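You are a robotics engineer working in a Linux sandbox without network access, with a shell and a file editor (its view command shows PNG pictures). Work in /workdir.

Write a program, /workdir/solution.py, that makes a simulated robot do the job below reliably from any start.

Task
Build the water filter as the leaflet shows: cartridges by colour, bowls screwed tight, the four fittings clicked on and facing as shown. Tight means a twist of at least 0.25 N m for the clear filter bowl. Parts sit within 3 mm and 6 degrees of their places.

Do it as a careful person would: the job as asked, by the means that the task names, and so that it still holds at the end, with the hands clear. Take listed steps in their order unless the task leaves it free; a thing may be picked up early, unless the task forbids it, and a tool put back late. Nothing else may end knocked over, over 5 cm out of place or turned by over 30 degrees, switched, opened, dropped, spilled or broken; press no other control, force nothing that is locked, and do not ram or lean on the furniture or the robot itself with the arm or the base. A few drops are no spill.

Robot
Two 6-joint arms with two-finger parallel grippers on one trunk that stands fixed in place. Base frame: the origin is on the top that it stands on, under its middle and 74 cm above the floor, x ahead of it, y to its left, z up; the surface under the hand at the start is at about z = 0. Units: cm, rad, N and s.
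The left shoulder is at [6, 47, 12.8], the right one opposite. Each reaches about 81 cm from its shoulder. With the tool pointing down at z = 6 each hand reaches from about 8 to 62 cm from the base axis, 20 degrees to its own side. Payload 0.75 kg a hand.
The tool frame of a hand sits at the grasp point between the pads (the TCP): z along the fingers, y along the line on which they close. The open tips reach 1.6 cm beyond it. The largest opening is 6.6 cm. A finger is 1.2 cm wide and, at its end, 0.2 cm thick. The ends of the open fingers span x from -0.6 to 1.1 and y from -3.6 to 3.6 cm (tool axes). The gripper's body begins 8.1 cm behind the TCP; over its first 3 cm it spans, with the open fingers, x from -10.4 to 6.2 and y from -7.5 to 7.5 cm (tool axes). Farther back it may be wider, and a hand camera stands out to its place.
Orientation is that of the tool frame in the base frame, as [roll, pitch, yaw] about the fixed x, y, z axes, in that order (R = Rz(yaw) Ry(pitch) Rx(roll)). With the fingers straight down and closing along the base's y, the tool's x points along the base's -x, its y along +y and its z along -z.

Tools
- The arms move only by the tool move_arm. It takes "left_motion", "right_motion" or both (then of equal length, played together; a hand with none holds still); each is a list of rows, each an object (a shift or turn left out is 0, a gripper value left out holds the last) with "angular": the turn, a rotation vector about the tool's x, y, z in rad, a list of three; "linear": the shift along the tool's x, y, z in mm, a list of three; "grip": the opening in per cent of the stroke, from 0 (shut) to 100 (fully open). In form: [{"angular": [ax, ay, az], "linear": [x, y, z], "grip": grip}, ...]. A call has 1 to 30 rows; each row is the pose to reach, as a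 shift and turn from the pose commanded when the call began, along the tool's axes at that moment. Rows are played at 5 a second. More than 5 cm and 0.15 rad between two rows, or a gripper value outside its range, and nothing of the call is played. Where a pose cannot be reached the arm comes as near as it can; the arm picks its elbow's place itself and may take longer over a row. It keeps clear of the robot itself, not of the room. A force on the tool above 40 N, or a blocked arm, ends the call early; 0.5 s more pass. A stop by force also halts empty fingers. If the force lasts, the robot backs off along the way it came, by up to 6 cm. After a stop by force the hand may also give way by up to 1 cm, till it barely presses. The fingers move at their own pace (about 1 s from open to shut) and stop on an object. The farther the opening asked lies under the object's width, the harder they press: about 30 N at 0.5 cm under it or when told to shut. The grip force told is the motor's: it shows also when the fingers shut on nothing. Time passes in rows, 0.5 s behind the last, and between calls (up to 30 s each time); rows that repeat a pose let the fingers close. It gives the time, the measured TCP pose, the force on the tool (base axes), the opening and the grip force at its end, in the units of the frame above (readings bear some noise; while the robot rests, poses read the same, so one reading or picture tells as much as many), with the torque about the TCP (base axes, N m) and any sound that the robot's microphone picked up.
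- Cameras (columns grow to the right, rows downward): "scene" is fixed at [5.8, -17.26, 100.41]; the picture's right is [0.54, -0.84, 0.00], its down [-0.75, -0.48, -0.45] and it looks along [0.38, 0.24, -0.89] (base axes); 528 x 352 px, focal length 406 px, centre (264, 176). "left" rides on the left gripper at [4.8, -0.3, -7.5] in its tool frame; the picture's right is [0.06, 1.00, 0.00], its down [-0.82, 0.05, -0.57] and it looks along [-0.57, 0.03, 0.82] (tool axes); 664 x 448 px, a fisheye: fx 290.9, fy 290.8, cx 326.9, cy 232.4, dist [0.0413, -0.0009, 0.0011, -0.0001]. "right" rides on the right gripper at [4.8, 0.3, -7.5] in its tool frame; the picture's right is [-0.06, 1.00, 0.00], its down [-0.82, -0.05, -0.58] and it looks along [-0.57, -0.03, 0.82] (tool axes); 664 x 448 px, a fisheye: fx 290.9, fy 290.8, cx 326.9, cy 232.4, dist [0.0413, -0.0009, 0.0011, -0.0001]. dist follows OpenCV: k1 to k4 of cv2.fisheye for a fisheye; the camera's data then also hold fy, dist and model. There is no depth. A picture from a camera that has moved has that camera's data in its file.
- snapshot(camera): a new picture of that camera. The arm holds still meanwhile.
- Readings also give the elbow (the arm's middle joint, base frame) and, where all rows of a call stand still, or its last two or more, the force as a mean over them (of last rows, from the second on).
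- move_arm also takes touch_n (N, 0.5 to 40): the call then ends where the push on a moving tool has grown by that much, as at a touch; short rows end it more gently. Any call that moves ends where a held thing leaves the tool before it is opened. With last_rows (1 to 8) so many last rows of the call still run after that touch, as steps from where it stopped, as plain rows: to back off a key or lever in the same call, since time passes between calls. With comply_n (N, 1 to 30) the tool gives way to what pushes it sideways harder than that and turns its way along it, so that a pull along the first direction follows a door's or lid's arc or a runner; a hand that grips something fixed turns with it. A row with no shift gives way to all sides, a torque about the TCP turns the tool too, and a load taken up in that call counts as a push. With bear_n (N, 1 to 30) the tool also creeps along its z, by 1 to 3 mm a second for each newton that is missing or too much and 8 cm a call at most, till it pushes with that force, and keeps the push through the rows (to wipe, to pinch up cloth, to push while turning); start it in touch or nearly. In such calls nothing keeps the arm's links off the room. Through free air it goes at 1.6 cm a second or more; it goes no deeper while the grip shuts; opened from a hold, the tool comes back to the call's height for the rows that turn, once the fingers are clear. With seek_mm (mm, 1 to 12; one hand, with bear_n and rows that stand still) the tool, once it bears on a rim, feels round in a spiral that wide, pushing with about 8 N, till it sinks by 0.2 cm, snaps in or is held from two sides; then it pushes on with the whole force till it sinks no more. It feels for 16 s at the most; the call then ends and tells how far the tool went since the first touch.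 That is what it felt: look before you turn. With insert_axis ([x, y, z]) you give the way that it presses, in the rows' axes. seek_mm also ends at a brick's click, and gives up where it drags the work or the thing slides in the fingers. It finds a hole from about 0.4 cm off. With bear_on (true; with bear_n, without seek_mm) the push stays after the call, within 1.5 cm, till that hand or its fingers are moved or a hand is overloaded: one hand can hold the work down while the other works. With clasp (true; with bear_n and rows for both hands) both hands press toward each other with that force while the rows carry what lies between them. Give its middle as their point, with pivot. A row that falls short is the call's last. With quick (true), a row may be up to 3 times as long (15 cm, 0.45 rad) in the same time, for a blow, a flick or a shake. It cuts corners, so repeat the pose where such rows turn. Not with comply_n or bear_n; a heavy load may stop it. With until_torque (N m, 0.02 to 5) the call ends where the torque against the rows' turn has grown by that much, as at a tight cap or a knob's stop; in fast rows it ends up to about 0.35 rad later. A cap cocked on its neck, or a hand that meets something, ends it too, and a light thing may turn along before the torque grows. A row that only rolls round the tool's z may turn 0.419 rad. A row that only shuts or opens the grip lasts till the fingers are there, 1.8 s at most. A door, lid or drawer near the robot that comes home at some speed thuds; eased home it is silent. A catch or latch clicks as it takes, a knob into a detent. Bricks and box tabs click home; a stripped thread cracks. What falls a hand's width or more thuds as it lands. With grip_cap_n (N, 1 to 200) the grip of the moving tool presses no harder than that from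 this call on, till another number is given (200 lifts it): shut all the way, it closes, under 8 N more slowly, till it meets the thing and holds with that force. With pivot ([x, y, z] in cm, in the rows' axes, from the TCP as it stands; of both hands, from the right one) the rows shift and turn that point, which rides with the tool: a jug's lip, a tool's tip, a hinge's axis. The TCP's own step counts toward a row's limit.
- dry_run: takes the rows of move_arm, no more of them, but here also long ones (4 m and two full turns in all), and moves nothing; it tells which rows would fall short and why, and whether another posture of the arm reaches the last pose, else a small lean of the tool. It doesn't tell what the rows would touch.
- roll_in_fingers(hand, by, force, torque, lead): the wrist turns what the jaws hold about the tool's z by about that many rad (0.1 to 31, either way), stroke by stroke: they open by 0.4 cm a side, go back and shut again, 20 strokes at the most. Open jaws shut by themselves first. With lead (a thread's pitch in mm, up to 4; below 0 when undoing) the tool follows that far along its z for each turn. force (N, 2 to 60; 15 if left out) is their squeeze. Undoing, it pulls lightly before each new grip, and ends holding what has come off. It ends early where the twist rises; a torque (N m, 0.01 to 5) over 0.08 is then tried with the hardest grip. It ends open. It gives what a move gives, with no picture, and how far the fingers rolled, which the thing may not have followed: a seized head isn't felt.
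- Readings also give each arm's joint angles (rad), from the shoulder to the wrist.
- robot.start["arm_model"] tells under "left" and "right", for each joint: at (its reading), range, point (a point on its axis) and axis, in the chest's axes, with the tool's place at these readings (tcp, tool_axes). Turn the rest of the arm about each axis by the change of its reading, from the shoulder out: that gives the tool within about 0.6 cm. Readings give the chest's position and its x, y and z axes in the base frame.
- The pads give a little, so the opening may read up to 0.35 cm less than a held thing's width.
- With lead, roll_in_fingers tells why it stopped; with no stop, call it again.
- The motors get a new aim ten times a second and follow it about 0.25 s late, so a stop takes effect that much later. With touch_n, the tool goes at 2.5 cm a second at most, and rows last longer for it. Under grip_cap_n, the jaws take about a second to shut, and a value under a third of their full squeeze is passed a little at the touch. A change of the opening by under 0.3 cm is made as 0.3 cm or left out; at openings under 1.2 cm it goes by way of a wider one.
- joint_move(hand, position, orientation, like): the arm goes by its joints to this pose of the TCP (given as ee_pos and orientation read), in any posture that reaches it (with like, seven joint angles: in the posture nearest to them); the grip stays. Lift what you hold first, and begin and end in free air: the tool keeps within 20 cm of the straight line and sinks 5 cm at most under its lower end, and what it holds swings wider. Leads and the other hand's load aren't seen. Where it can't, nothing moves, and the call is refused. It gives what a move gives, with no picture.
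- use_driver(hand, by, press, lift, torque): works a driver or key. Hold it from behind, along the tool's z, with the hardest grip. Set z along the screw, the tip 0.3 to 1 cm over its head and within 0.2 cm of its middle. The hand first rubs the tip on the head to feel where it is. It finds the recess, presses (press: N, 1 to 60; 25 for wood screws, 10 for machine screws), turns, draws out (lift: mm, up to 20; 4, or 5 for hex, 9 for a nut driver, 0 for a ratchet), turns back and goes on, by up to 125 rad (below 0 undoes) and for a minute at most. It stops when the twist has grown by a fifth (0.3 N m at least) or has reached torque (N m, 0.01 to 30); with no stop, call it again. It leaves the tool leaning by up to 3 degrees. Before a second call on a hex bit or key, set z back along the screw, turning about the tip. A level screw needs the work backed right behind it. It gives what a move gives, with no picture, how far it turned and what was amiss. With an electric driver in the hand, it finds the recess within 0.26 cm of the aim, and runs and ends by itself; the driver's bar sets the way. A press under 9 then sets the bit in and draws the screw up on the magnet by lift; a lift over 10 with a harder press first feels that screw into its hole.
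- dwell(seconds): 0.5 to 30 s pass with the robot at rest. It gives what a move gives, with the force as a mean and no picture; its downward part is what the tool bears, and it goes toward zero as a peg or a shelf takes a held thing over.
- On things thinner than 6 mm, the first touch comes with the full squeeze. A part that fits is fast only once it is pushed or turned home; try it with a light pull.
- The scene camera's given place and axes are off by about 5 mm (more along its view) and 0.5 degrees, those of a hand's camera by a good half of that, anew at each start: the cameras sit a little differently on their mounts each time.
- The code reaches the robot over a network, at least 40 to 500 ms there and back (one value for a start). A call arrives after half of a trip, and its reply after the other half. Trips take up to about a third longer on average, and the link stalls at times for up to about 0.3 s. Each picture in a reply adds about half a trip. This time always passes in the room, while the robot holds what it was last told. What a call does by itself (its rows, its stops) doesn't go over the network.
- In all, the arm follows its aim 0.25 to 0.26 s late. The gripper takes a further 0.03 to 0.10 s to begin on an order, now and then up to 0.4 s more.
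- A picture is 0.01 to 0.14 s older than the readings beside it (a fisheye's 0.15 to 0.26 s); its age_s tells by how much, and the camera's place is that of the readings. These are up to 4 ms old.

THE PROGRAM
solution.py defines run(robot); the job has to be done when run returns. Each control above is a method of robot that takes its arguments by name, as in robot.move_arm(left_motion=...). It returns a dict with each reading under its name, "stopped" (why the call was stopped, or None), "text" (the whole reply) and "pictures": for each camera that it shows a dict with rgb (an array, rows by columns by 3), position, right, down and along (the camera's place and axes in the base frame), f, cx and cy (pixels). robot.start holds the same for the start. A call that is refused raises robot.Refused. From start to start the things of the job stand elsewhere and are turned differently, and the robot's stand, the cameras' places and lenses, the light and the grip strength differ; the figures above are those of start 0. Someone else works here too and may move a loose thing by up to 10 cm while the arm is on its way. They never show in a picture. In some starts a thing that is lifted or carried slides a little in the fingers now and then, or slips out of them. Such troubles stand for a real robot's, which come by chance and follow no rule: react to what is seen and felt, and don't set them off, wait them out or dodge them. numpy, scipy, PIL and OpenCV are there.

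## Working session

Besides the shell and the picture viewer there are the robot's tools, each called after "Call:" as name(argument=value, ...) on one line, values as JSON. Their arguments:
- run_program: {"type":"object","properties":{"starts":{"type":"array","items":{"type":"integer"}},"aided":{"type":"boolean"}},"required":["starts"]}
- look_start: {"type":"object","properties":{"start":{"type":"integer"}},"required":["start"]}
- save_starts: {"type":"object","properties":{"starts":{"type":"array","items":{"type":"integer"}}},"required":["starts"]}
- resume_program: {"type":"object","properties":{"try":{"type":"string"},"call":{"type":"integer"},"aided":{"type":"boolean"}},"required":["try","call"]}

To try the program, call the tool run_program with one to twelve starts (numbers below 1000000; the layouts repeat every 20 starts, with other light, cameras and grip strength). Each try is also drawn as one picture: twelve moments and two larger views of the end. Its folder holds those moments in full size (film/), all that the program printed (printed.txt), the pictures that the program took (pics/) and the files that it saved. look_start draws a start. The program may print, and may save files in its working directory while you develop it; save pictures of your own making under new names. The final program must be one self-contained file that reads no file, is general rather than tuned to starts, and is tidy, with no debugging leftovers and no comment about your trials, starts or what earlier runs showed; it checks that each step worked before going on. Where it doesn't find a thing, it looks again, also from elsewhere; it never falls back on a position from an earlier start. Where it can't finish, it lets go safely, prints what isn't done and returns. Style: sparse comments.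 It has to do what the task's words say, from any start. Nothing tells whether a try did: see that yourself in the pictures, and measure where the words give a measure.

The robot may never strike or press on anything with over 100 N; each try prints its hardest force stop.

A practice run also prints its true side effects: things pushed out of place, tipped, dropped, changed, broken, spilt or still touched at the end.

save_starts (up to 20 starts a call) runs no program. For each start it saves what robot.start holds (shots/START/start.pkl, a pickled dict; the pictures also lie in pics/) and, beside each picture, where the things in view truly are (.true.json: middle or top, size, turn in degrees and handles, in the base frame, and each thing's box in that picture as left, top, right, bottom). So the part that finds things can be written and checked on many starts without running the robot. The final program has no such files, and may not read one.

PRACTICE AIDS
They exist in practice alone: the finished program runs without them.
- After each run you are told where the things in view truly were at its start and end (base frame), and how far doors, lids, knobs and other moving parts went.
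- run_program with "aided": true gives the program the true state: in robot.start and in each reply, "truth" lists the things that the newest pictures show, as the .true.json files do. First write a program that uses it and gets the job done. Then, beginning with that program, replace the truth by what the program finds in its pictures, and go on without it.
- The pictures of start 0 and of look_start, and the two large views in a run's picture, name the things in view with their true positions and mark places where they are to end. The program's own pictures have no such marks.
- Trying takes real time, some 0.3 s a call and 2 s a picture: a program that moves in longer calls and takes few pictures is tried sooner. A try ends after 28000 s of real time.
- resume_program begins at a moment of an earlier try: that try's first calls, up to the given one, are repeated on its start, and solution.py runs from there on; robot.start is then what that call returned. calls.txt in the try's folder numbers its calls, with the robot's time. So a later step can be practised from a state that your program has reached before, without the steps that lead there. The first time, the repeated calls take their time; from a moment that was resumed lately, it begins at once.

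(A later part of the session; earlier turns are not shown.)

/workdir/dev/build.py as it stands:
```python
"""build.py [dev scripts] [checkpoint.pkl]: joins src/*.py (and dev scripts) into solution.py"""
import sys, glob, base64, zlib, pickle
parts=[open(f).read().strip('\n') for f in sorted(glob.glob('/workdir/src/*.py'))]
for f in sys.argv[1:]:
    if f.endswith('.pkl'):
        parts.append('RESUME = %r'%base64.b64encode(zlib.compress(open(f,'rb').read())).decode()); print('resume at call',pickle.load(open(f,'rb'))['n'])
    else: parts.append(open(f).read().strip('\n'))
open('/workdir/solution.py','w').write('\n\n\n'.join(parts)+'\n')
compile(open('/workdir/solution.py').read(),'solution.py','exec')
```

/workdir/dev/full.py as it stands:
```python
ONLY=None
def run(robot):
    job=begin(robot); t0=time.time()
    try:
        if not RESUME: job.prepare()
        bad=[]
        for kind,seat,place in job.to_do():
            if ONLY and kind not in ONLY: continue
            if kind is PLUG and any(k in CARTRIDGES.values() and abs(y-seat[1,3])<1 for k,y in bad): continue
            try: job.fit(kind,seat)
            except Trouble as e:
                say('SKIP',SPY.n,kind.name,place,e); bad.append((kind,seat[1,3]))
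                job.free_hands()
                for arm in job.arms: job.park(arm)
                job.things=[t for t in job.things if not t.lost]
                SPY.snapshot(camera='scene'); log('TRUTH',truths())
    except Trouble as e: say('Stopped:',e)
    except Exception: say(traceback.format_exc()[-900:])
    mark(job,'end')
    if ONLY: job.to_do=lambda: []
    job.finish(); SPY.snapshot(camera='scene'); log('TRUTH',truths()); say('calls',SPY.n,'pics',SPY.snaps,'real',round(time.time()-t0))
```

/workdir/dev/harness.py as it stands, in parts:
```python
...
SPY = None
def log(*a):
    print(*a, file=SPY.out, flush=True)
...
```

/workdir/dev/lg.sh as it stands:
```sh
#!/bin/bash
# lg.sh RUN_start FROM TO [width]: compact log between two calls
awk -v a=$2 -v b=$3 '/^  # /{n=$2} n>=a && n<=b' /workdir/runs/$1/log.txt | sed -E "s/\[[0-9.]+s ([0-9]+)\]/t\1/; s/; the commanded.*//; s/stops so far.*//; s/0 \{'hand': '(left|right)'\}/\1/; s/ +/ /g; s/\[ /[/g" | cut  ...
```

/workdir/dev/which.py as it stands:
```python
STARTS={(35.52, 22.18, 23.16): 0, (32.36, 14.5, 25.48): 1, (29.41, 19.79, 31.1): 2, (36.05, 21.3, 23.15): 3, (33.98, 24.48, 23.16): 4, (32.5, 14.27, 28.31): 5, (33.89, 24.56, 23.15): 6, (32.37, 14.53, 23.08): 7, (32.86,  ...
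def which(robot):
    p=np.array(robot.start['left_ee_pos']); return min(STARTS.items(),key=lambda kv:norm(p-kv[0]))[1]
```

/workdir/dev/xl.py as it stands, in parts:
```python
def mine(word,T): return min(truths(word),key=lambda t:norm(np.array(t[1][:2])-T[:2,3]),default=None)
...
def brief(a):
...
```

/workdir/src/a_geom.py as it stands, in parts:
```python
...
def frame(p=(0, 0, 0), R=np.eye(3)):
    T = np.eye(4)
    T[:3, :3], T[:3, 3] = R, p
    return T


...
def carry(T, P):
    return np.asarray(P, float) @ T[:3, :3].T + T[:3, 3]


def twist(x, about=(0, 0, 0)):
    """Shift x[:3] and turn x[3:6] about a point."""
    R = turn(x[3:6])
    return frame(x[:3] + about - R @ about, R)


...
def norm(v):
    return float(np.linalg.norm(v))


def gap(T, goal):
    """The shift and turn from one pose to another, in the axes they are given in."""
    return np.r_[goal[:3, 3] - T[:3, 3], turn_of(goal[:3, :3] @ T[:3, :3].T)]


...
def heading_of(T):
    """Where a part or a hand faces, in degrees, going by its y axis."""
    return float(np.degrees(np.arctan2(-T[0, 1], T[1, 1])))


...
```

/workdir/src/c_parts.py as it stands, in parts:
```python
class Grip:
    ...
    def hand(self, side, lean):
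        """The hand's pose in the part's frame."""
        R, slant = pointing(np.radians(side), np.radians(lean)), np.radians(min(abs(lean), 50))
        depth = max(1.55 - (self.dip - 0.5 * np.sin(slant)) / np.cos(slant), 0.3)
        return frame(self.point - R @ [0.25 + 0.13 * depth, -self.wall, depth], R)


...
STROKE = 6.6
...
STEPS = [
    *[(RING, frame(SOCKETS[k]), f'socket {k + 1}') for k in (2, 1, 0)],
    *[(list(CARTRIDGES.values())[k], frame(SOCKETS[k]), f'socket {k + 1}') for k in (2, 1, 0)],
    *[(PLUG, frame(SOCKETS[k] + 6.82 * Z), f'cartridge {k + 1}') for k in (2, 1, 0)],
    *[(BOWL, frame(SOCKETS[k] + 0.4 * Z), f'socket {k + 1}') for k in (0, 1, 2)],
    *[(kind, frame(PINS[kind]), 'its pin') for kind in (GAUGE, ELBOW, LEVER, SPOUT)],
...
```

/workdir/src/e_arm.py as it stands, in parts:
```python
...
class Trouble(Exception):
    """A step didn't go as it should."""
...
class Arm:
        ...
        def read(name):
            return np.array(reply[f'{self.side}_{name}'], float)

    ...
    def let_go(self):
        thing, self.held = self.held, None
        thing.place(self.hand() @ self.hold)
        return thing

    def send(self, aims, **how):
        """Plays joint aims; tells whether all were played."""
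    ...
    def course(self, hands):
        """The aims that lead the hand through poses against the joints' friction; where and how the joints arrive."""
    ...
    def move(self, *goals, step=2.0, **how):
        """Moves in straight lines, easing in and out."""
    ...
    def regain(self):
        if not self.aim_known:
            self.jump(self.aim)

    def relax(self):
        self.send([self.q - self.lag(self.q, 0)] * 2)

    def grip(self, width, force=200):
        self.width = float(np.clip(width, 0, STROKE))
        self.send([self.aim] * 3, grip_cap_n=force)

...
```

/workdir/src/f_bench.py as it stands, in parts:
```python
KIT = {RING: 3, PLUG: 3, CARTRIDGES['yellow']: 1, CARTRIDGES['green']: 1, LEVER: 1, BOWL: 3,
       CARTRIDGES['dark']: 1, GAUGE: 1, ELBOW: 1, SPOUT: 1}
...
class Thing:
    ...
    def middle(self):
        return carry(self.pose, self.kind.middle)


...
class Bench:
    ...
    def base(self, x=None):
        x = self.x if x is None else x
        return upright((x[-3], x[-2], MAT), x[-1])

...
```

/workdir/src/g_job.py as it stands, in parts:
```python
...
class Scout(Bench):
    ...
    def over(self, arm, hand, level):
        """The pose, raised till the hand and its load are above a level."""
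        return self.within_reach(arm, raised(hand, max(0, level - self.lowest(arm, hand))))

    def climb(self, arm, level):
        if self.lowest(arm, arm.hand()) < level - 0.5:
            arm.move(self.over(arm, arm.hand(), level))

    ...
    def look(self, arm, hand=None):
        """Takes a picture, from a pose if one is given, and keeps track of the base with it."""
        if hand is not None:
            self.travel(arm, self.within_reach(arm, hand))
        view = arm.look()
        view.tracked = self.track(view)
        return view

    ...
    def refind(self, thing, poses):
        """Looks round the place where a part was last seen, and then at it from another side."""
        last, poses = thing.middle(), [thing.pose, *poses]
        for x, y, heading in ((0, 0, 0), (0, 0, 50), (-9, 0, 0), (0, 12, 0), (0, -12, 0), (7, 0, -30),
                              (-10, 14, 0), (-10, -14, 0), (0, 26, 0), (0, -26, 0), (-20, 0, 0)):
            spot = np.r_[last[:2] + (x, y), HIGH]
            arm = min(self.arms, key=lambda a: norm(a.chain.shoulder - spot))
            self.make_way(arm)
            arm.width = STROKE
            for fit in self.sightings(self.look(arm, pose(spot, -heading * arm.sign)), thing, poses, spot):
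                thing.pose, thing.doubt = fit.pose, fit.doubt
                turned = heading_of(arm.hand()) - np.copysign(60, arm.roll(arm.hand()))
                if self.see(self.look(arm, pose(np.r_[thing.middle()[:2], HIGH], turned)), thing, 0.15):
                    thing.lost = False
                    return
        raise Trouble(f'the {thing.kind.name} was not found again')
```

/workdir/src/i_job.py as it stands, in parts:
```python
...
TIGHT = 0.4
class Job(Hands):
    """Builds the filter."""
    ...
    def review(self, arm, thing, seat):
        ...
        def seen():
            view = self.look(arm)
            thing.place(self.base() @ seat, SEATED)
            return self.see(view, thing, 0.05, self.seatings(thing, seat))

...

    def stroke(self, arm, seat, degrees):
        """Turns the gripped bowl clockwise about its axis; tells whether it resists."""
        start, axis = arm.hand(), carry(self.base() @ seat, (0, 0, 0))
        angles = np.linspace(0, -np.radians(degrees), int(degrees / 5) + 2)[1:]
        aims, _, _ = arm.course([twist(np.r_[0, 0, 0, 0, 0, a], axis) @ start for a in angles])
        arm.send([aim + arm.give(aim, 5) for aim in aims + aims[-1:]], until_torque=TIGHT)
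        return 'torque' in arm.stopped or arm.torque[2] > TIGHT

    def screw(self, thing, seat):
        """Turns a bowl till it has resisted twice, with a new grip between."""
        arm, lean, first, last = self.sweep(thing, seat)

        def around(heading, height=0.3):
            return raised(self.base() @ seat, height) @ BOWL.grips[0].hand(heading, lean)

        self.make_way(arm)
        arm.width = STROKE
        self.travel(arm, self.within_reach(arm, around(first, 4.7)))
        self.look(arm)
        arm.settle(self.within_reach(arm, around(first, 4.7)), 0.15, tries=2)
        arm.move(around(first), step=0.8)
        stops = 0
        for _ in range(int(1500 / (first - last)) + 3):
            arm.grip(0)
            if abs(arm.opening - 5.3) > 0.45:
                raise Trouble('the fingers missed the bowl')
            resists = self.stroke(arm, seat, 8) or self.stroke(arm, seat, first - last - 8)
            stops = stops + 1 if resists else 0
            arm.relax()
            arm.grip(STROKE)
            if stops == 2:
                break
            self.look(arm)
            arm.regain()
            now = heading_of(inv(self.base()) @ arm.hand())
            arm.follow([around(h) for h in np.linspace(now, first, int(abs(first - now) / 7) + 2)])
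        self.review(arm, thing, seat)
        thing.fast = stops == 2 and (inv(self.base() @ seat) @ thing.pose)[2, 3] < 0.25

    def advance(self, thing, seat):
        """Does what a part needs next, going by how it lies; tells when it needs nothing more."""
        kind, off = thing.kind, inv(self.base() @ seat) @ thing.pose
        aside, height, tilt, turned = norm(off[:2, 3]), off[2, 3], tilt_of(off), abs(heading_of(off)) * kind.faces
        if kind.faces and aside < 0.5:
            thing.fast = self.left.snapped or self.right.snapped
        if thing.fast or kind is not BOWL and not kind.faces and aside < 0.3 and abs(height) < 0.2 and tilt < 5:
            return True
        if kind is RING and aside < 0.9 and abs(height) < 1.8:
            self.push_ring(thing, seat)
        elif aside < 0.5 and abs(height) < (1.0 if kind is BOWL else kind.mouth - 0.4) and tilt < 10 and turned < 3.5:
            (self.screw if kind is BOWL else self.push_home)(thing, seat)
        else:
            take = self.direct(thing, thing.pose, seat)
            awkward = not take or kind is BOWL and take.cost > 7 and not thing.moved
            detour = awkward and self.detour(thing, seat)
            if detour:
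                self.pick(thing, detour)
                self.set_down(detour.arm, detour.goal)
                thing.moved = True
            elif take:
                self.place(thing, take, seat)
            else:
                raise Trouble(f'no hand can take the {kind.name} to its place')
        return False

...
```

```bash
cd /workdir; grep -hE "REVIEW|PLACE|!!" runs/029_start*/log.txt | sed -E 's/ +/ /g; s/\[ /[/g; s/\[\(.water filter base., //' | cut -c1-200; dev/lg.sh 029_start15 70 138 130 | grep -E "move_arm.*until|stroke|sweep" | head -50
```

```text
43 PLACE seal ring[18.64 19.07 1.76]t0h-1 <3.0 left g0 lean 30 side -0 hand h-31 l30 goal [2.4 -8.6 2.6]t0h-30>
73 REVIEW seal ring [-0.07 -0.03 -0.03] tilt 0.2 yaw 0.2 truth ('red seal ring', [34.0, -7.6, 3.8], -122.0, 0) base [31.67 0.41 -0.62] [31.6, 1.0, 3.3], -90.0, 0)]
73 PLACE seal ring[18.76 26.62 1.75]t0h-0 <1.0 left g0 lean 5 side 0 hand h-1 l5 goal [2.4 0. 2.6]t0h-0>
102 REVIEW seal ring [0. 0.07 -0.02] tilt 0.1 yaw -0.3 truth ('red seal ring', [34.0, 1.1, 3.8], -93.0, 0) base [31.7 0.41 -0.65] [31.6, 1.0, 3.3], -90.0, 0)]
102 PLACE seal ring[18.88 34.12 1.75]t0h-1 <2.9 left g0 lean 5 side -0 hand h-1 l5 goal [2.4 8.6 2.6]t0h-0>
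124 REVIEW seal ring [0.01 0.06 -0. ] tilt 0.0 yaw -0.4 truth ('red seal ring', [34.0, 9.7, 3.8], -91.0, 0) base [31.69 0.42 -0.65] [31.6, 1.0, 3.3], -90.0, 0)]
43 PLACE green cartridge[44.07 16.56 0.93]t0h-2 <5.6 left g4 lean 50 side -0 hand h-53 l50 goal [2.4 -8.6 2.6]t0h-50>
75 REVIEW green cartridge [-0.01 0.05 0.02] tilt 0.4 yaw -0.2 truth ('green filter cartridge', [41.1, -11.1, 7.5], -143.0, 0) base [39.18 -2.05 -2.7 ] [39.2, -2.4, 3.3], -93.0, 0)]
75 PLACE end plug[35.94 16.89 1.1 ]t0h-2 <5.6 left g1 lean 50 side 0 hand h-53 l50 goal [2.4 -8.6 9.42]t0h-50>
106 REVIEW end plug [-0.03 0.02 -0.02] tilt 1.1 yaw -0.0 truth ('blue end plug', [41.1, -11.0, 11.6], -143.0, 0) base [39.18 -2. -2.74] [39.2, -2.4, 3.3], -93.0, 0)]
43 PLACE bowl[38.79 -23.44 1.04]t0h3 <5.6 right g7 lean 35 side 0 hand h53 l35 goal [2.4 8.6 3. ]t0h50>
69 REVIEW bowl [-0. 0.01 0.73] tilt 0.2 yaw 0.2 truth ('clear filter bowl', [37.2, 4.9, 9.6], -38.0, 0) base [34.77 -3.58 2.96] [35.2, -3.8, 3.3], -87.0, 0)]
133 REVIEW bowl [0.01 -0.02 0.02] tilt 0.2 yaw -0.4 truth ('clear filter bowl', [37.2, 4.9, 8.8], 142.0, 0) base [34.81 -3.64 2.86] [35.2, -3.8, 3.3], -87.0, 0)]
43 PLACE gauge[19.39 -4.6 0.91]t0h-1 <0.9 right g9 lean 10 side 0 hand h0 l10 goal [-4.41 4.3 2.6 ]t0h-0>
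70 REVIEW gauge [0.02 -0.02 0.13] tilt 0.4 yaw 0.0 truth ('filter gauge', [29.3, 1.3, 6.4], -90.0, 0) base [33.43 -3.35 0.46] [33.8, -3.0, 3.3], -90.0, 0)]
81 REVIEW gauge [0.04 0. -0.04] tilt 0.3 yaw -0.1 truth ('filter gauge', [29.3, 1.3, 6.3], -90.0, 0) base [33.4 -3.35 0.46] [33.8, -3.0, 3.3], -90.0, 0)]
81 PLACE inlet elbow[19.45 4.47 0.96]t0h-0 <0.0 left g11 lean 5 side -0 hand h0 l5 goal [-4.41 11.6 2.6 ]t0h-0>
114 REVIEW inlet elbow [-0. -0.01 0.11] tilt 0.5 yaw -1.9 truth ('grey inlet elbow', [29.3, 9.4, 5.3], -92.0, 0) base [33.41 -3.36 0.43] [33.8, -3.0, 3.3], -90.0, 0)]
124 REVIEW inlet elbow [0. 0.01 0.05] tilt 0.4 yaw -1.9 truth ('grey inlet elbow', [29.3, 9.4, 5.2], -92.0, 0) base [33.41 -3.36 0.44] [33.8, -3.0, 3.3], -90.0, 0)]
43 PLACE lever[22.89 -14.77 0.99]t0h2 <0.1 right g5 lean 5 side 0 hand h2 l5 goal [-4.41 -4.3 2.6 ]t0h-0>
70 REVIEW lever [0.06 0.02 0.11] tilt 0.7 yaw -0.2 truth ('red filter lever', [29.0, -9.5, 5.2], -88.0, 0) base [33.94 -5. 1.85] [34.5, -5.0, 3.3], -88.0, 0)]
80 REVIEW lever [0.04 -0. -0.03] tilt 0.5 yaw -0.3 truth ('red filter lever', [29.0, -9.5, 5.1], -88.0, 0) base [33.95 -4.99 1.85] [34.5, -5.0, 3.3], -88.0, 0)]
80 PLACE spout[26.11 -26.65 1.13]t6h0 <9.2 right g12 lean 0 side 180 hand h-178 l0 goal [-4.41 -11.6 2.6 ]t0h-0>
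111 REVIEW spout [-0.29 0. 0.16] tilt 0.7 yaw 0.3 truth None base [33.97 -5.01 1.86] [34.5, -5.0, 3.3], -88.0, 0)]
121 REVIEW spout [0.03 0. 0.11] tilt 0.8 yaw 1.3 truth None base [33.98 -5.01 1.86] [34.5, -5.0, 3.3], -88.0, 0)]
!! 45 pick: Trouble the bowl is not where it was
77 PLACE bowl[30.94 -7.42 1. ]t0h159 <4.4 left g7 lean 35 side 170 hand h-11 l35 goal [2.4 8.6 3. ]t0h-180>
!! 93 travel: Trouble the bowl left the fingers
100 PLACE bowl[31.11 -6.53 1.01]t0h59 <4.3 left g7 lean 35 side -80 hand h-11 l35 goal [2.4 8.6 3. ]t0h70>
131 REVIEW bowl [-0.02 0.02 0.75] tilt 0.1 yaw 1.5 truth ('clear filter bowl', [43.9, 6.3, 9.6], -73.0, 0) base [41.5 -1.99 -0.61] [41.3, -2.2, 3.3], -91.0, 0)]
194 REVIEW bowl [-0.06 0. 0.02] tilt 0.3 yaw -0.7 truth ('clear filter bowl', [43.9, 6.4, 8.8], 108.0, 0) base [41.44 -1.92 -0.52] [41.3, -2.2, 3.3], -91.0, 0)]
 # 79 t164 move_arm 3 {'until_torque': 0.4} [37.12, 4.37, 12.93] F [-11.4, 15.0, 0.1] T [-0.65, -0.63, 0.08] o 5.28 32.8 
79 stroke (left [2.4 8.6 3. ]t0h-0 8) -> False
 # 80 t169 move_arm 26 {'until_torque': 0.4} [37.0, 4.09, 12.86] F [14.4, -19.8, 5.6] T [0.32, 0.37, 0.07] o 5.28 32.4 
80 stroke (left [2.4 8.6 3. ]t0h-0 122) -> False
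 # 86 t180 move_arm 3 {'until_torque': 0.4} [37.17, 4.41, 13.01] F [-10.1, 12.9, 0.0] T [-0.08, -0.33, 0.07] o 5.31 32.7 
86 stroke (left [2.4 8.6 3. ]t0h-0 8) -> False
 # 87 t186 move_arm 26 {'until_torque': 0.4} [36.97, 4.04, 12.93] F [13.2, -19.9, 5.1] T [0.34, 0.6, 0.06] o 5.31 32.8 
87 stroke (left [2.4 8.6 3. ]t0h-0 122) -> False
 # 93 t196 move_arm 3 {'until_torque': 0.4} [37.2, 4.42, 13.0] F [-11.0, 15.1, -0.9] T [-0.59, -0.52, 0.03] o 5.34 33.0 
93 stroke (left [2.4 8.6 3. ]t0h-0 8) -> False
 # 94 t203 move_arm 26 {'until_torque': 0.4} [36.98, 4.01, 12.92] F [10.6, -12.5, -0.4] T [-0.04, 0.31, 0.08] o 5.34 32.3 
94 stroke (left [2.4 8.6 3. ]t0h-0 122) -> False
 # 100 t213 move_arm 3 {'until_torque': 0.4} [37.19, 4.44, 13.08] F [-9.0, 12.5, 1.3] T [-0.24, -0.27, 0.08] o 5.34 33.2 
100 stroke (left [2.4 8.6 3. ]t0h-0 8) -> False
 # 101 t219 move_arm 26 {'until_torque': 0.4} [36.99, 4.03, 12.98] F [13.5, -18.0, 2.6] T [0.14, 0.24, 0.04] o 5.34 32.6 
101 stroke (left [2.4 8.6 3. ]t0h-0 122) -> False
 # 107 t230 move_arm 3 {'until_torque': 0.4} [37.18, 4.39, 13.14] F [-13.1, 18.1, 0.6] T [-0.82, -0.47, 0.03] o 5.28 33.1 
107 stroke (left [2.4 8.6 3. ]t0h-0 8) -> False
 # 108 t236 move_arm 26 {'until_torque': 0.4} [36.99, 4.07, 13.07] F [13.8, -18.3, 5.4] T [0.19, 0.67, 0.06] o 5.28 32.7 
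108 stroke (left [2.4 8.6 3. ]t0h-0 122) -> False
 # 114 t246 move_arm 3 {'until_torque': 0.4} [37.18, 4.4, 12.93] F [-0.2, 1.0, 6.7] T [-0.25, -0.22, 0.09] o 5.28 33.3 
114 stroke (left [2.4 8.6 3. ]t0h-0 8) -> False
 # 115 t252 move_arm 26 {'until_torque': 0.4} [36.98, 4.04, 12.86] F [12.3, -18.2, 4.4] T [0.05, 0.23, 0.09] o 5.28 32.7 
115 stroke (left [2.4 8.6 3. ]t0h-0 122) -> False
 # 121 t263 move_arm 3 {'until_torque': 0.4} [37.19, 4.45, 12.95] F [-10.1, 13.7, -0.4] T [-0.61, -0.51, 0.06] o 5.34 32.9 
121 stroke (left [2.4 8.6 3. ]t0h-0 8) -> False
 # 122 t270 move_arm 26 {'until_torque': 0.4} [37.0, 4.07, 12.89] F [3.3, -3.9, 3.3] T [0.17, 0.2, -0.12] o 5.34 32.4 stopped in r
122 stroke (left [2.4 8.6 3. ]t0h-0 122) -> True
 # 129 t281 move_arm 3 {'until_torque': 0.4} [37.17, 4.45, 12.95] F [4.9, -6.9, 4.0] T [-0.08, 0.02, -0.35] o 5.25 32.6 stopped in
129 stroke (left [2.4 8.6 3. ]t0h-0 8) -> True
```

```bash
cd /workdir; dev/lg.sh 029_start19 44 125 150 | grep -vE "joint_move|settle|fit .* base|offset" | head -120
```

```text
 # 44 t130 move_arm 22 [44.22, -22.69, 13.7] F [6.5, 4.5, 3.4] T [-0.13, 0.23, -0.09] o 6.6 0.1 
44 travel (right [44.35 -22.1 13.37]t160h-1) -> None
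 # 45 t130 snapshot right 19
 fit 45 bowl 0.18 16 |x|=3.9 [-3.61 -1.36 -0.49 0.04 -0.06 0.05]
!! 45 pick: Trouble the bowl is not where it was
 # 46 t132 move_arm 3 {'grip_cap_n': 200} [44.2, -22.7, 13.68] F [6.3, 4.3, 2.9] T [-0.11, 0.24, -0.05] o 6.6 0.1 
 # 47 t134 move_arm 6 [44.21, -22.69, 17.4] F [3.2, 2.7, 0.9] T [-0.04, 0.08, 0.0] o 6.6 0.1 
47 free_hands () -> None
 # 48 t136 move_arm 8 [43.79, -22.83, 17.77] F [-8.0, -5.1, -5.0] T [0.21, -0.2, 0.01] o 6.6 0.1 
48 travel (right [44.2 -22.1 17.5]t180h-0) -> None
 # 49 t136 snapshot right 20
 fit 49 bowl 0.12 15 |x|=0.1 [0.02 -0.12 -0.05 0.01 -0.01 0.06]
 fit 49 bowl 0.10 3 |x|=1.8 [1.73 -0.48 0.01 -0.03 -0.1 -0. ]
 fit 49 bowl 0.85 52 |x|=0.3 [0.08 0.08 -0.28 -0.01 -0.01 0.02]
 fit 49 bowl 0.12 3 |x|=0.3 [-0.19 -0.24 -0. -0.01 0.01 -0. ]
 fit 49 bowl 0.90 54 |x|=0.9 [-0.02 0.32 -0.8 0.31 0. -0.01]
 fit 49 bowl 0.90 55 |x|=0.9 [-0.04 0.31 -0.84 0.3 0.01 -0.02]
 fit 49 bowl 0.87 53 |x|=1.0 [-0. 0.36 -0.81 0.35 -0.02 -0.04]
 fit 49 bowl 0.92 56 |x|=0.9 [-0.04 0.33 -0.79 0.32 0.01 0.01]
 fit 49 bowl 0.92 56 |x|=1.0 [0.02 0.42 -0.85 0.4 -0.03 0.11]
 fit 49 bowl 0.92 54 |x|=0.9 [-0.05 0.29 -0.82 0.28 0.01 -0.04]
 fit 49 bowl 0.88 52 |x|=1.0 [-0.04 0.34 -0.86 0.32 0.01 -0.03]
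 fit 49 bowl 0.90 52 |x|=0.9 [-0.03 0.34 -0.82 0.33 0. -0.04]
 # 50 t146 move_arm 18 [37.5, -21.37, 17.83] F [4.0, 1.2, 0.2] T [0.03, 0.02, 0.02] o 6.6 0.1 
50 travel (right [37.63 -20.63 17.5 ]t180h60) -> None
 # 51 t146 snapshot right 21
 fit 51 bowl 0.72 87 |x|=0.9 [0.25 -0.44 0.7 -0.22 0.2 0.03]
51 refind (bowl[37.78 -20.72 0.7 ]t1h160 ([43.94 6.51 4. ]t0h-1)) -> None
51 detour (bowl[37.78 -20.72 0.7 ]t1h160 [2.4 8.6 3. ]t0h-0) -> <0.5 right g7 lean 0 side -160 hand h-1 l0 goal [-10.5 -5.5 0. ]t0h160>
 # 52 t176 move_arm 20 [37.73, -21.38, 13.4] F [-3.1, -1.2, -3.4] T [0.16, -0.21, -0.03] o 6.6 0.1 
52 travel (right [37.98 -20.8 13.04]t179h0) -> None
 # 53 t176 snapshot right 22
 fit 53 bowl 0.84 138 |x|=2.5 [0.16 0.1 2.32 0.63 0.49 0.05]
 # 54 t179 move_arm 9 [37.9, -21.45, 9.95] F [-1.1, -1.7, -2.1] T [0.0, 0.12, -0.03] o 6.6 0.1 
 # 55 t179 snapshot right 23
 fit 55 bowl 0.75 133 |x|=1.5 [-0.2 0.09 1.07 -0.89 -0.56 -0.2 ]
 # 60 t184 move_arm 3 {'grip_cap_n': 200} [37.84, -21.29, 9.54] F [4.1, 4.0, 0.5] T [-0.2, 0.1, 0.01] o 5.36 29.6 
 # 61 t186 move_arm 7 [37.71, -21.38, 11.83] F [-3.4, -1.8, -3.9] T [0.0, -0.12, 0.05] o 5.36 29.7 
 # 62 t186 snapshot right 24
 fit 62 bowl 0.87 153 |x|=0.4 [0.03 0.07 -0.01 0.35 0.13 0.04]
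 held [37.62 -20.85 3.34]t0h160 hold [0.47 -0.08 8.25] lean 1.0 truth ('clear filter bowl', [37.3, -21.0, 8.1], -91.0, 0)
62 pick (bowl[37.86 -20.61 1.03]t1h160 <0.5 right g7 lean 0 side -160 hand h-1 l0 goal [-10.5 -5.5 0. ]t0h160>) -> None
 # 63 t189 move_arm 10 [37.71, -21.48, 22.72] F [0.1, 0.1, -1.1] T [-0.23, 0.18, 0.0] o 5.36 29.7 
 # 64 t193 move_arm 18 [31.08, -8.11, 15.14] F [-5.3, -8.3, -5.6] T [0.26, -0.16, 0.03] o 5.36 29.5 
64 travel (right [31.27 -7.44 14.75]t179h-1) -> None
 # 65 t193 snapshot right 25
 fit 65 bowl 0.86 153 |x|=0.2 [-0.03 -0.05 0.04 -0. 0.01 0.18]
 held [30.75 -7.43 6.45]t0h159 hold [0.47 -0.08 8.26] lean 1.0 truth ('clear filter bowl', [30.6, -7.6, 11.2], -91.0, 0)
 # 68 t197 move_arm 6 [31.16, -8.17, 11.27] F [-2.0, -1.6, -4.1] T [0.19, -0.11, -0.03] o 5.36 29.9 
 # 69 t197 snapshot right 26
 fit 69 bowl 0.86 154 |x|=0.3 [0. -0.01 0.02 0.17 -0.02 0.22]
 held [30.9 -7.52 2.61]t0h159 hold [0.47 -0.12 8.26] lean 1.2 truth ('clear filter bowl', [30.7, -7.7, 7.4], -91.0, 0)
 # 73 t202 move_arm 6 [31.21, -8.14, 10.01] F [0.2, -1.7, -2.0] T [0.15, 0.0, -0.03] o 5.36 30.0 
 # 74 t205 move_arm 13 [31.22, -8.13, 9.68] F [1.3, 4.8, 0.5] T [-0.12, 0.12, 0.01] o 5.36 29.6 
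74 press ([31.26 -7.44 9.27]t179h-0 3) -> True
 # 75 t205 snapshot right 27
 fit 75 bowl 0.84 149 |x|=0.3 [0.02 -0.03 -0.04 -0.17 -0.01 0.21]
 held [30.94 -7.42 1. ]t0h159 hold [0.47 -0.08 8.25] lean 0.9 truth ('clear filter bowl', [30.8, -7.6, 5.8], -91.0, 0)
 # 76 t207 move_arm 3 {'grip_cap_n': 200} [31.27, -8.05, 9.7] F [-0.6, -0.8, 0.3] T [-0.01, 0.03, -0.03] o 6.34 0.1 
76 release (right) -> bowl[30.94 -7.42 1. ]t0h159
 # 77 t210 move_arm 10 [31.29, -8.08, 13.8] F [4.9, 5.5, 0.9] T [-0.22, 0.12, 0.01] o 6.34 0.1 
77 set_down (right [-10.5 -5.5 0. ]t0h160) -> None
77 advance (bowl[30.94 -7.42 1. ]t0h159 [2.4 8.6 3. ]t0h-0) -> False
77 PLACE bowl[30.94 -7.42 1. ]t0h159 <4.4 left g7 lean 35 side 170 hand h-11 l35 goal [2.4 8.6 3. ]t0h-180>
 # 78 t212 move_arm 5 [31.31, -8.11, 16.14] F [3.5, 5.2, 1.1] T [-0.08, 0.0, -0.01] o 6.34 0.1 
 # 79 t217 move_arm 23 [23.58, -36.47, 25.18] F [2.3, 0.9, 2.3] T [-0.03, 0.21, -0.04] o 6.34 0.0 
79 travel (right [24. -36. 25.]t180h20) -> None
 # 80 t224 move_arm 30 [30.27, -7.9, 13.47] F [2.3, -3.3, 5.2] T [0.22, 0.12, 0.14] o 6.6 0.0 
 # 81 t225 move_arm 3 [30.21, -7.75, 13.36] F [-0.9, 7.7, -4.2] T [-0.21, 0.0, -0.11] o 6.6 0.0 
81 travel (left [30.98 -7.49 13.32]t145h-31) -> None
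 # 82 t225 snapshot left 28
 fit 82 bowl 0.86 119 |x|=0.2 [0.03 0.1 0.02 -0.08 0.18 0.06]
 # 85 t229 move_arm 9 [30.36, -7.78, 10.09] F [2.7, -7.0, -0.2] T [0.14, 0.09, 0.09] o 6.6 0.1 
 # 86 t229 snapshot left 29
 fit 86 bowl 0.73 108 |x|=0.2 [-0.06 -0.02 -0.03 -0.03 0.21 -0.01]
 # 90 t234 move_arm 3 {'grip_cap_n': 200} [30.28, -7.91, 9.64] F [-1.2, 1.8, -0.3] T [-0.1, -0.09, -0.04] o 5.29 29.8 
 # 91 t236 move_arm 7 [30.23, -7.82, 12.0] F [2.1, -5.8, 0.4] T [0.22, 0.01, 0.13] o 5.29 29.7 
 # 92 t236 snapshot left 30
 fit 92 bowl 0.78 127 |x|=0.5 [-0.48 -0.01 0.04 -0.1 0.13 -0. ]
 held [30.74 -7.29 3.35]t1h159 hold [4.89 0.02 6.92] lean 35.5 truth ('clear filter bowl', [30.7, -7.5, 8.2], -90.0, 0)
92 pick (bowl[30.94 -7.35 1. ]t0h159 <4.4 left g7 lean 35 side 170 hand h-11 l35 goal [2.4 8.6 3. ]t0h-180>) -> None
 # 93 t238 move_arm 8 [30.06, -7.76, 20.2] F [-1.5, 3.9, -2.4] T [-0.23, -0.01, -0.09] o 0.0 21.1 stopped in row 7 (left hand): the held thing left th
!! 93 travel: Trouble the bowl left the fingers
93 free_hands () -> None
 # 95 t246 move_arm 30 [23.93, 35.61, 25.25] F [6.0, -5.1, 3.9] T [-0.14, -0.22, 0.03] o 0.0 21.4 
 # 96 t246 move_arm 1 [23.93, 35.63, 25.24] F [1.5, -1.0, 0.6] T [0.03, 0.09, 0.0] o 0.0 21.0 
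96 travel (left [24. 36. 25.]t180h-20) -> None
 # 97 t252 move_arm 22 [30.71, -7.91, 17.68] F [4.7, 8.5, 3.6] T [-0.23, 0.16, -0.04] o 6.34 0.0 
97 travel (right [30.68 -7.33 17.5 ]t180h-0) -> None
 # 98 t252 snapshot right 31
 fit 98 bowl 0.17 32 |x|=0.7 [-0.15 0.21 0.04 0.65 0.13 0.02]
 fit 98 bowl 0.00 0 |x|=0.0 [0. 0. 0. 0. 0. 0.]
 fit 98 bowl 0.80 94 |x|=0.6 [0.07 0.01 0.49 0.07 -0.26 -0.01]
 fit 98 bowl 0.36 41 |x|=1.3 [-1.27 0.26 -0.27 -0.01 -0.08 0.01]
 fit 98 bowl 0.24 26 |x|=0.3 [-0.27 0.06 -0.15 0.1 0.01 -0.07]
 fit 98 bowl 0.23 20 |x|=0.8 [-0.1 0.75 -0.17 -0.05 -0. 0.09]
 fit 98 bowl 0.78 94 |x|=0.2 [0.06 0.01 0.23 0.01 -0.03 -0.02]
 fit 98 bowl 0.77 92 |x|=0.2 [0.07 0.02 0.2 0.01 -0.02 -0.07]
 fit 98 bowl 0.81 95 |x|=0.2 [0.15 0.04 -0.03 -0.02 0.04 -0.01]
 fit 98 bowl 0.75 91 |x|=0.2 [0.08 0.01 0.17 0. -0.01 -0.05]
 fit 98 bowl 0.75 92 |x|=0.2 [0.06 0.03 0.21 0.02 -0.02 -0.03]
 fit 98 bowl 0.76 90 |x|=0.2 [0.05 0.01 0.23 0.01 -0.02 -0.06]
 fit 98 bowl 0.75 92 |x|=0.2 [0.08 0.02 0.16 -0. -0. 0.05]
 fit 98 bowl 0.74 88 |x|=0.2 [0.06 0.02 0.23 0.02 -0.03 -0.04]
 # 99 t263 move_arm 18 [31.05, -7.26, 17.55] F [4.5, 8.4, 3.2] T [-0.17, 0.11, 0.03] o 6.34 0.0 
99 travel (right [31.11 -6.48 17.5 ]t180h60) -> None
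 # 100 t263 snapshot right 32
 fit 100 bowl 0.85 107 |x|=0.6 [0.02 -0.23 0.26 -0.04 -0.5 -0.13]
100 refind (bowl[31.11 -6.53 1.01]t0h59 ([43.96 6.56 4. ]t0h-1)) -> None
100 PLACE bowl[31.11 -6.53 1.01]t0h59 <4.3 left g7 lean 35 side -80 hand h-11 l35 goal [2.4 8.6 3. ]t0h70>
 # 101 t269 move_arm 23 [23.64, -36.49, 24.91] F [-0.3, -1.1, -4.4] T [0.2, -0.21, 0.0] o 6.34 0.0 
101 travel (right [24. -36. 25.]t180h20) -> None
 # 102 t276 move_arm 30 [30.44, -7.18, 13.43] F [1.4, -3.9, 4.9] T [0.25, 0.11, 0.16] o 6.6 0.1 
 # 103 t277 move_arm 2 [30.36, -7.04, 13.31] F [-1.6, 5.2, -3.8] T [-0.23, -0.1, -0.16] o 6.6 0.2 
103 travel (left [31.18 -6.52 13.34]t145h-21) -> None
 # 104 t277 snapshot left 33
 fit 104 bowl 0.85 115 |x|=0.5 [-0.08 0.08 -0.13 0.44 0.01 0.1 ]
 # 105 t280 move_arm 9 [30.45, -6.96, 10.0] F [2.7, -9.3, 1.6] T [0.24, 0.08, 0.12] o 6.6 0.1 
 # 106 t280 snapshot left 34
 fit 106 bowl 0.77 111 |x|=0.5 [0.11 -0.12 -0.25 0.39 -0.04 -0.01]
```

```bash
cd /workdir; grep -E "^  # (122|123|124|129|130|131) " runs/029_start15/log.txt | cut -c1-420; grep -E "until_torque" runs/029_start19/log.txt | tail -4 | cut -c1-420; grep -hE "until_torque.*stopped" runs/027_start[1-6]/log.txt | sed -E 's/.*T (\[[^]]*\]).*stopped in row ([0-9]+)[^:]*:(.*)/\1 \2 \3/' | cut -c1-150 | head -30
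```

```text
  # 122 [24.8s 270] move_arm 26 {'until_torque': 0.4} [37.0, 4.07, 12.89] F [3.3, -3.9, 3.3] T [0.17, 0.2, -0.12] o 5.34 32.4 stopped in row 25 (left hand): the torque grew by the amount asked; the commanded pose is now the measured one stopped in row 25 (left hand): the torque grew by the amount asked; the commanded pose is now the measured one
  # 123 [3.3s 271] move_arm 2  [37.0, 4.07, 12.89] F [3.4, -3.7, 3.6] T [0.16, 0.24, -0.14] o 5.34 32.7  
  # 124 [2.2s 272] move_arm 3 {'grip_cap_n': 200} [37.0, 4.07, 12.9] F [-2.3, 3.5, -1.7] T [-0.04, 0.05, -0.04] o 6.6 0.0  
  # 129 [3.7s 281] move_arm 3 {'until_torque': 0.4} [37.17, 4.45, 12.95] F [4.9, -6.9, 4.0] T [-0.08, 0.02, -0.35] o 5.25 32.6 stopped in row 3 (left hand): the torque grew by the amount asked; the commanded pose is now the measured one stopped in row 3 (left hand): the torque grew by the amount asked; the commanded pose is now the measured one
  # 130 [3.3s 282] move_arm 2  [37.17, 4.45, 12.95] F [5.0, -5.8, 3.4] T [0.01, 0.12, -0.34] o 5.25 31.9  
  # 131 [2.0s 283] move_arm 3 {'grip_cap_n': 200} [37.17, 4.44, 12.93] F [3.8, -6.1, 2.9] T [0.2, 0.21, -0.04] o 6.54 0.0  
  # 176 [24.1s 415] move_arm 26 {'until_torque': 0.4} [43.76, 6.05, 12.64] F [-10.4, 8.3, 1.1] T [0.07, -0.08, 0.12] o 5.26 30.3  
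  # 182 [4.2s 425] move_arm 3 {'until_torque': 0.4} [43.81, 6.07, 13.09] F [10.7, -15.0, 5.8] T [0.39, 0.01, 0.12] o 5.3 30.1  
  # 183 [18.8s 431] move_arm 26 {'until_torque': 0.4} [43.81, 5.99, 12.99] F [6.0, -4.8, 7.2] T [0.19, 0.41, -0.25] o 5.3 29.8 stopped in row 23 (left hand): the torque grew by the amount asked; the commanded pose is now the measured one stopped in row 23 (left hand): the torque grew by the amount asked; the commanded pose is now the measured one
  # 190 [3.7s 442] move_arm 3 {'until_torque': 0.4} [43.76, 6.13, 12.48] F [-7.8, 13.0, -3.2] T [-0.1, -0.1, -0.47] o 5.34 29.3 stopped in row 3 (left hand): the torque grew by the amount asked; the commanded pose is now the measured one stopped in row 3 (left hand): the torque grew by the amount asked; the commanded pose is now the measured one
[-0.3, 0.03, -0.59] 17  the torque grew by the amount asked; the commanded pose is now the measured one
[-0.31, -0.12, -0.54] 3  the torque grew by the amount asked; the commanded pose is now the measured one
[-0.72, -0.11, -0.55] 18  the torque grew by the amount asked; the commanded pose is now the measured one
[-0.01, -0.06, -0.38] 3  the torque grew by the amount asked; the commanded pose is now the measured one
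[-0.32, 0.19, -0.31] 15  the torque grew by the amount asked; the commanded pose is now the measured one
[0.14, -0.35, -0.61] 3  the torque grew by the amount asked; the commanded pose is now the measured one
[-0.1, -0.05, -0.31] 12  the torque grew by the amount asked; the commanded pose is now the measured one
[-0.18, -0.31, -0.36] 3  the torque grew by the amount asked; the commanded pose is now the measured one
[-0.22, 0.28, -0.27] 17  the torque grew by the amount asked; the commanded pose is now the measured one
[0.04, -0.04, -0.33] 2  the torque grew by the amount asked; the commanded pose is now the measured one
[0.06, -0.23, -0.54] 3  the torque grew by the amount asked; the commanded pose is now the measured one
[0.05, -0.18, -0.61] 3  the torque grew by the amount asked; the commanded pose is now the measured one
[-0.54, -0.08, -0.65] 21  the torque grew by the amount asked; the commanded pose is now the measured one
[0.17, -0.52, -0.75] 3  the torque grew by the amount asked; the commanded pose is now the measured one
[-0.68, -0.11, -0.56] 20  the torque grew by the amount asked; the commanded pose is now the measured one
[0.05, -0.19, -0.68] 3  the torque grew by the amount asked; the commanded pose is now the measured one
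[-0.69, 0.04, -0.53] 15  the torque grew by the amount asked; the commanded pose is now the measured one
[-0.01, -0.25, -0.6] 3  the torque grew by the amount asked; the commanded pose is now the measured one
[-0.44, -0.02, -0.36] 9  the torque grew by the amount asked; the commanded pose is now the measured one
[-0.45, -0.15, -0.5] 3  the torque grew by the amount asked; the commanded pose is now the measured one
[0.25, -0.45, -0.33] 8  the torque grew by the amount asked; the commanded pose is now the measured one
[0.22, -0.23, -0.58] 3  the torque grew by the amount asked; the commanded pose is now the measured one
[0.18, -0.15, -0.47] 3  the torque grew by the amount asked; the commanded pose is now the measured one
[0.15, -0.49, -0.67] 6  the torque grew by the amount asked; the commanded pose is now the measured one
[0.01, -0.25, -0.41] 3  the torque grew by the amount asked; the commanded pose is now the measured one
[-0.35, 0.13, -0.18] 20  the torque grew by the amount asked; the commanded pose is now the measured one
[0.11, -0.09, -0.64] 3  the torque grew by the amount asked; the commanded pose is now the measured one
[0.09, 0.16, -0.07] 18  the torque grew by the amount asked; the commanded pose is now the measured one
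[0.07, 0.1, -0.09] 3  the torque grew by the amount asked; the commanded pose is now the measured one
[-0.11, -0.2, -0.18] 16  the torque grew by the amount asked; the commanded pose is now the measured one
```

```bash
cd /workdir; python3 - <<'EOF'
def sub(f,a,b,n=1):
    s=open(f).read(); assert a in s,(f,a); open(f,'w').write(s.replace(a,b) if n==0 else s.replace(a,b,n))
f='src/i_job.py'
sub(f,'''    def stroke(self, arm, seat, degrees):
        """Turns the gripped bowl clockwise about its axis; tells whether it resists."""''','''    def stroke(self, arm, seat, degrees, step):
        """Turns the gripped bowl clockwise about its axis; tells whether its twist stopped the hand."""''')
sub(f,"int(degrees / 5) + 2","int(degrees / step) + 2")
sub(f,"return 'torque' in arm.stopped or arm.torque[2] > TIGHT","return 'torque' in arm.stopped")
sub(f,'"""Turns a bowl till it has resisted twice, with a new grip between."""','"""Turns a bowl till it resists, and then once more, slowly and with a new grip."""')
s=open(f).read(); a=s.index("        stops = 0\n"); b=s.index("            self.look(arm)\n            arm.regain()\n            now")
s=s[:a]+'''        idle, resists = 0.27, False
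        for _ in range(int(1500 / (first - last)) + 3):
            arm.grip(0)
            if abs(arm.opening - 5.3) > 0.45:
                raise Trouble('the fingers missed the bowl')
            slowly = resists
            resists = self.stroke(arm, seat, 10, 0.5 if slowly else 5) or arm.torque[2] > idle + 0.3
            tight = slowly and resists
            if not resists:
                idle = min(idle, arm.torque[2])
                resists = self.stroke(arm, seat, first - last - 10, 5)
            arm.relax()
            arm.grip(STROKE)
            if tight:
                break
'''+s[b:]
s=s.replace("thing.fast = stops == 2 and","thing.fast = tight and")
s=s.replace("if kind.faces and aside < 0.5:","if kind.faces and aside < 0.8:").replace("elif aside < 0.5 and","elif aside < 0.8 and")
open(f,'w').write(s)
sub('src/g_job.py',"key=lambda a: norm(a.chain.shoulder - spot))","key=lambda a: norm(a.chain.shoulder - spot) + 0.3 * norm(a.hand()[:3, 3] - spot))")
EOF
python3 dev/show.py 029_start17 84 88 94 99 110 120 -s 0.8 -c 3 --crop 80 0 580 448; dev/lg.sh 029_start17 80 125 150 | grep -E "fit .* spout|held|snap[^s]|press" | cut -c1-140
```

```text
 fit 84 spout 0.64 108 |x|=0.7 [-0.42 -0.19 -0.1 -0.35 -0.01 0.42]
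 fit 88 spout 0.97 187 |x|=1.2 [-0.05 -0.13 1.08 -0.42 0.21 0.4 ]
 fit 93 spout 1.00 54 |x|=0.1 [-0.1 0.03 -0.02 -0.01 -0. 0. ]
 held [25.79 -26.75 3.77]t6h2 hold [0.31 0. 4.02] lean 0.1 truth None
 fit 96 spout 1.00 57 |x|=0.1 [0.05 -0.03 -0.03 0. 0. 0. ]
 held [29.96 -16.8 6.29]t0h2 hold [0.32 0. 4.02] lean 0.1 truth None
 fit 102 spout 1.00 57 |x|=0.1 [0.02 -0.05 0.02 -0. -0. 0. ]
 held [30.04 -16.73 5.55]t0h2 hold [0.33 -0. 4.02] lean 0.1 truth None
 fit 106 spout 1.00 57 |x|=0.1 [0.08 0.05 0.06 -0.02 -0.01 -0. ]
 held [29.97 -16.74 4.35]t0h2 hold [0.35 0. 4.02] lean 0.1 truth None
107 press ([29.6 -16.75 7.62]t180h-178 3) -> True
 fit 108 spout 1.00 60 |x|=0.1 [-0.02 -0.07 0.09 0. -0.01 -0. ]
 held [30.07 -16.7 3.88]t0h2 hold [0.34 -0. 4.03] lean 0.1 truth None
 fit 110 spout 0.73 139 |x|=1.6 [-1.43 -0.27 0.59 0.13 0.4 0.06]
117 press ([29.37 -16.77 7.37]t175h-178 14) -> True
 fit 120 spout 0.71 143 |x|=1.0 [0.67 -0.34 0.44 0.05 0.44 0.28]
```

View /workdir/v/a.png

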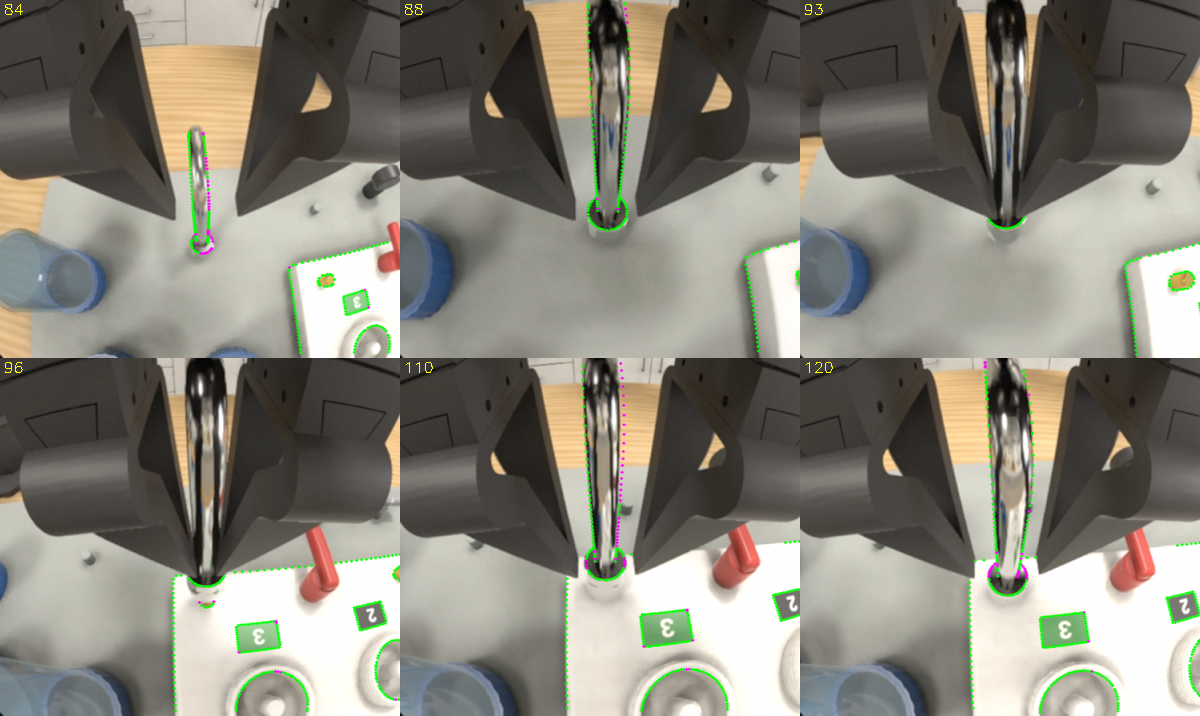

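```bash
cd /workdir; cat > dev/x_drop.py <<'EOF'
# PLAN: start -> [(step, what)], what = ('drop', share of the way, height of its lowest point) | ('off', dx, dy) | ('twist',) | None
_run=run; TODO=[None]
_travel=Job.travel
def travel(self,arm,goal):
    w=TODO[0]
    if arm.held and w and w[0]=='drop':
        TODO[0]=None; self.climb(arm,w[2]); s=arm.hand()
        if w[1]: arm.move(self.over(arm,twist(gap(s,goal)*w[1]*[1,1,0,1,1,1],s[:3,3])@s,w[2]))
        t=arm.let_go(); arm.grip(arm.opening+1.0); arm.grip(0); log('DROPPED',t.kind.name,brief(t.pose)); raise Trouble('test drop of '+t.kind.name)
    return _travel(self,arm,goal)
Job.travel=travel
_align=Job.align
def align(self,arm,goal,h,within):
    w=TODO[0]
    if w and w[0]=='off': TODO[0]=None; goal=frame((w[1],w[2],0))@goal
    return _align(self,arm,goal,h,within)
Job.align=align
_rev=Job.review
def rev(self,arm,thing,seat):
    w=TODO[0]
    if w and w[0]=='twist' and self.strokes:
        TODO[0]=None; log('TWIST before',(SPY.snapshot(camera=arm.side) and 0),mine('bowl',arm.hand()))
        arm.grip(0)
        for k in range(12):
            start, axis = arm.hand(), carry(self.base() @ seat, (0, 0, 0))
            if k==0: s0=start; arm.regain()
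            aims,_,_=arm.course([twist(np.r_[0,0,0,0,0,np.radians(0.5*(k+1))],axis)@s0])
            arm.send(aims*3); SPY.snapshot(camera=arm.side); log('TWIST',k,round(heading_of(arm.hand())-heading_of(s0),2),arm.torque,mine('bowl',arm.hand()))
        arm.relax(); arm.grip(STROKE)
    return _rev(self,arm,thing,seat)
Job.review=rev; Job.strokes=0
_stroke=Job.stroke
def stroke(self,*a): self.strokes+=1; return _stroke(self,*a)
Job.stroke=stroke
_ref=Job.refind
def refind(self,thing,poses):
    try: _ref(self,thing,poses)
    finally: log(f'{SPY.n} REFOUND',not thing.lost,brief(thing),thing.middle(),'truth',mine(thing.kind.name.split()[-1],thing.pose))
Job.refind=refind
_fit2=Job.fit
def run(robot):
    plan=PLAN[which(robot)]; STEPS[:]=[STEPS[k] for k,_ in plan]; whats=[w for _,w in plan]
    global ONLY; ONLY=list(KIT)
    def fit(self,kind,seat):
        TODO[0]=whats[[s[1] is seat for s in STEPS].index(True)]; return _fit2(self,kind,seat)
    Job.fit=fit
    _run(robot)
EOF
cat > /tmp/plan.py <<'EOF'
D=lambda s,h:('drop',s,h)
PLAN={0:[(0,D(0,7)),(1,D(0.4,8)),(2,D(0.9,8))],1:[(3,D(0,8)),(4,D(0.3,11))],2:[(5,None),(8,D(0,7))],3:[(5,None),(8,D(0.5,13))],
4:[(11,D(0.4,13))],5:[(11,('twist',))],6:[(12,D(0,7)),(13,D(0,7))],7:[(12,D(0.3,15)),(13,D(0.6,12))],8:[(14,D(0,7)),(15,D(0,7))],9:[(14,D(0.4,14)),(15,D(0.4,10))],
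10:[(0,('off',0.3,0)),(1,('off',0,0.3)),(2,('off',-0.25,-0.2))],11:[(0,('off',-0.3,0.1)),(1,('off',0.2,-0.3)),(2,('off',0.5,0.2))]}
EOF
python3 dev/build.py dev/harness.py dev/xl.py dev/full.py dev/which.py dev/x_drop.py /tmp/plan.py
```

```text
(no output)
```

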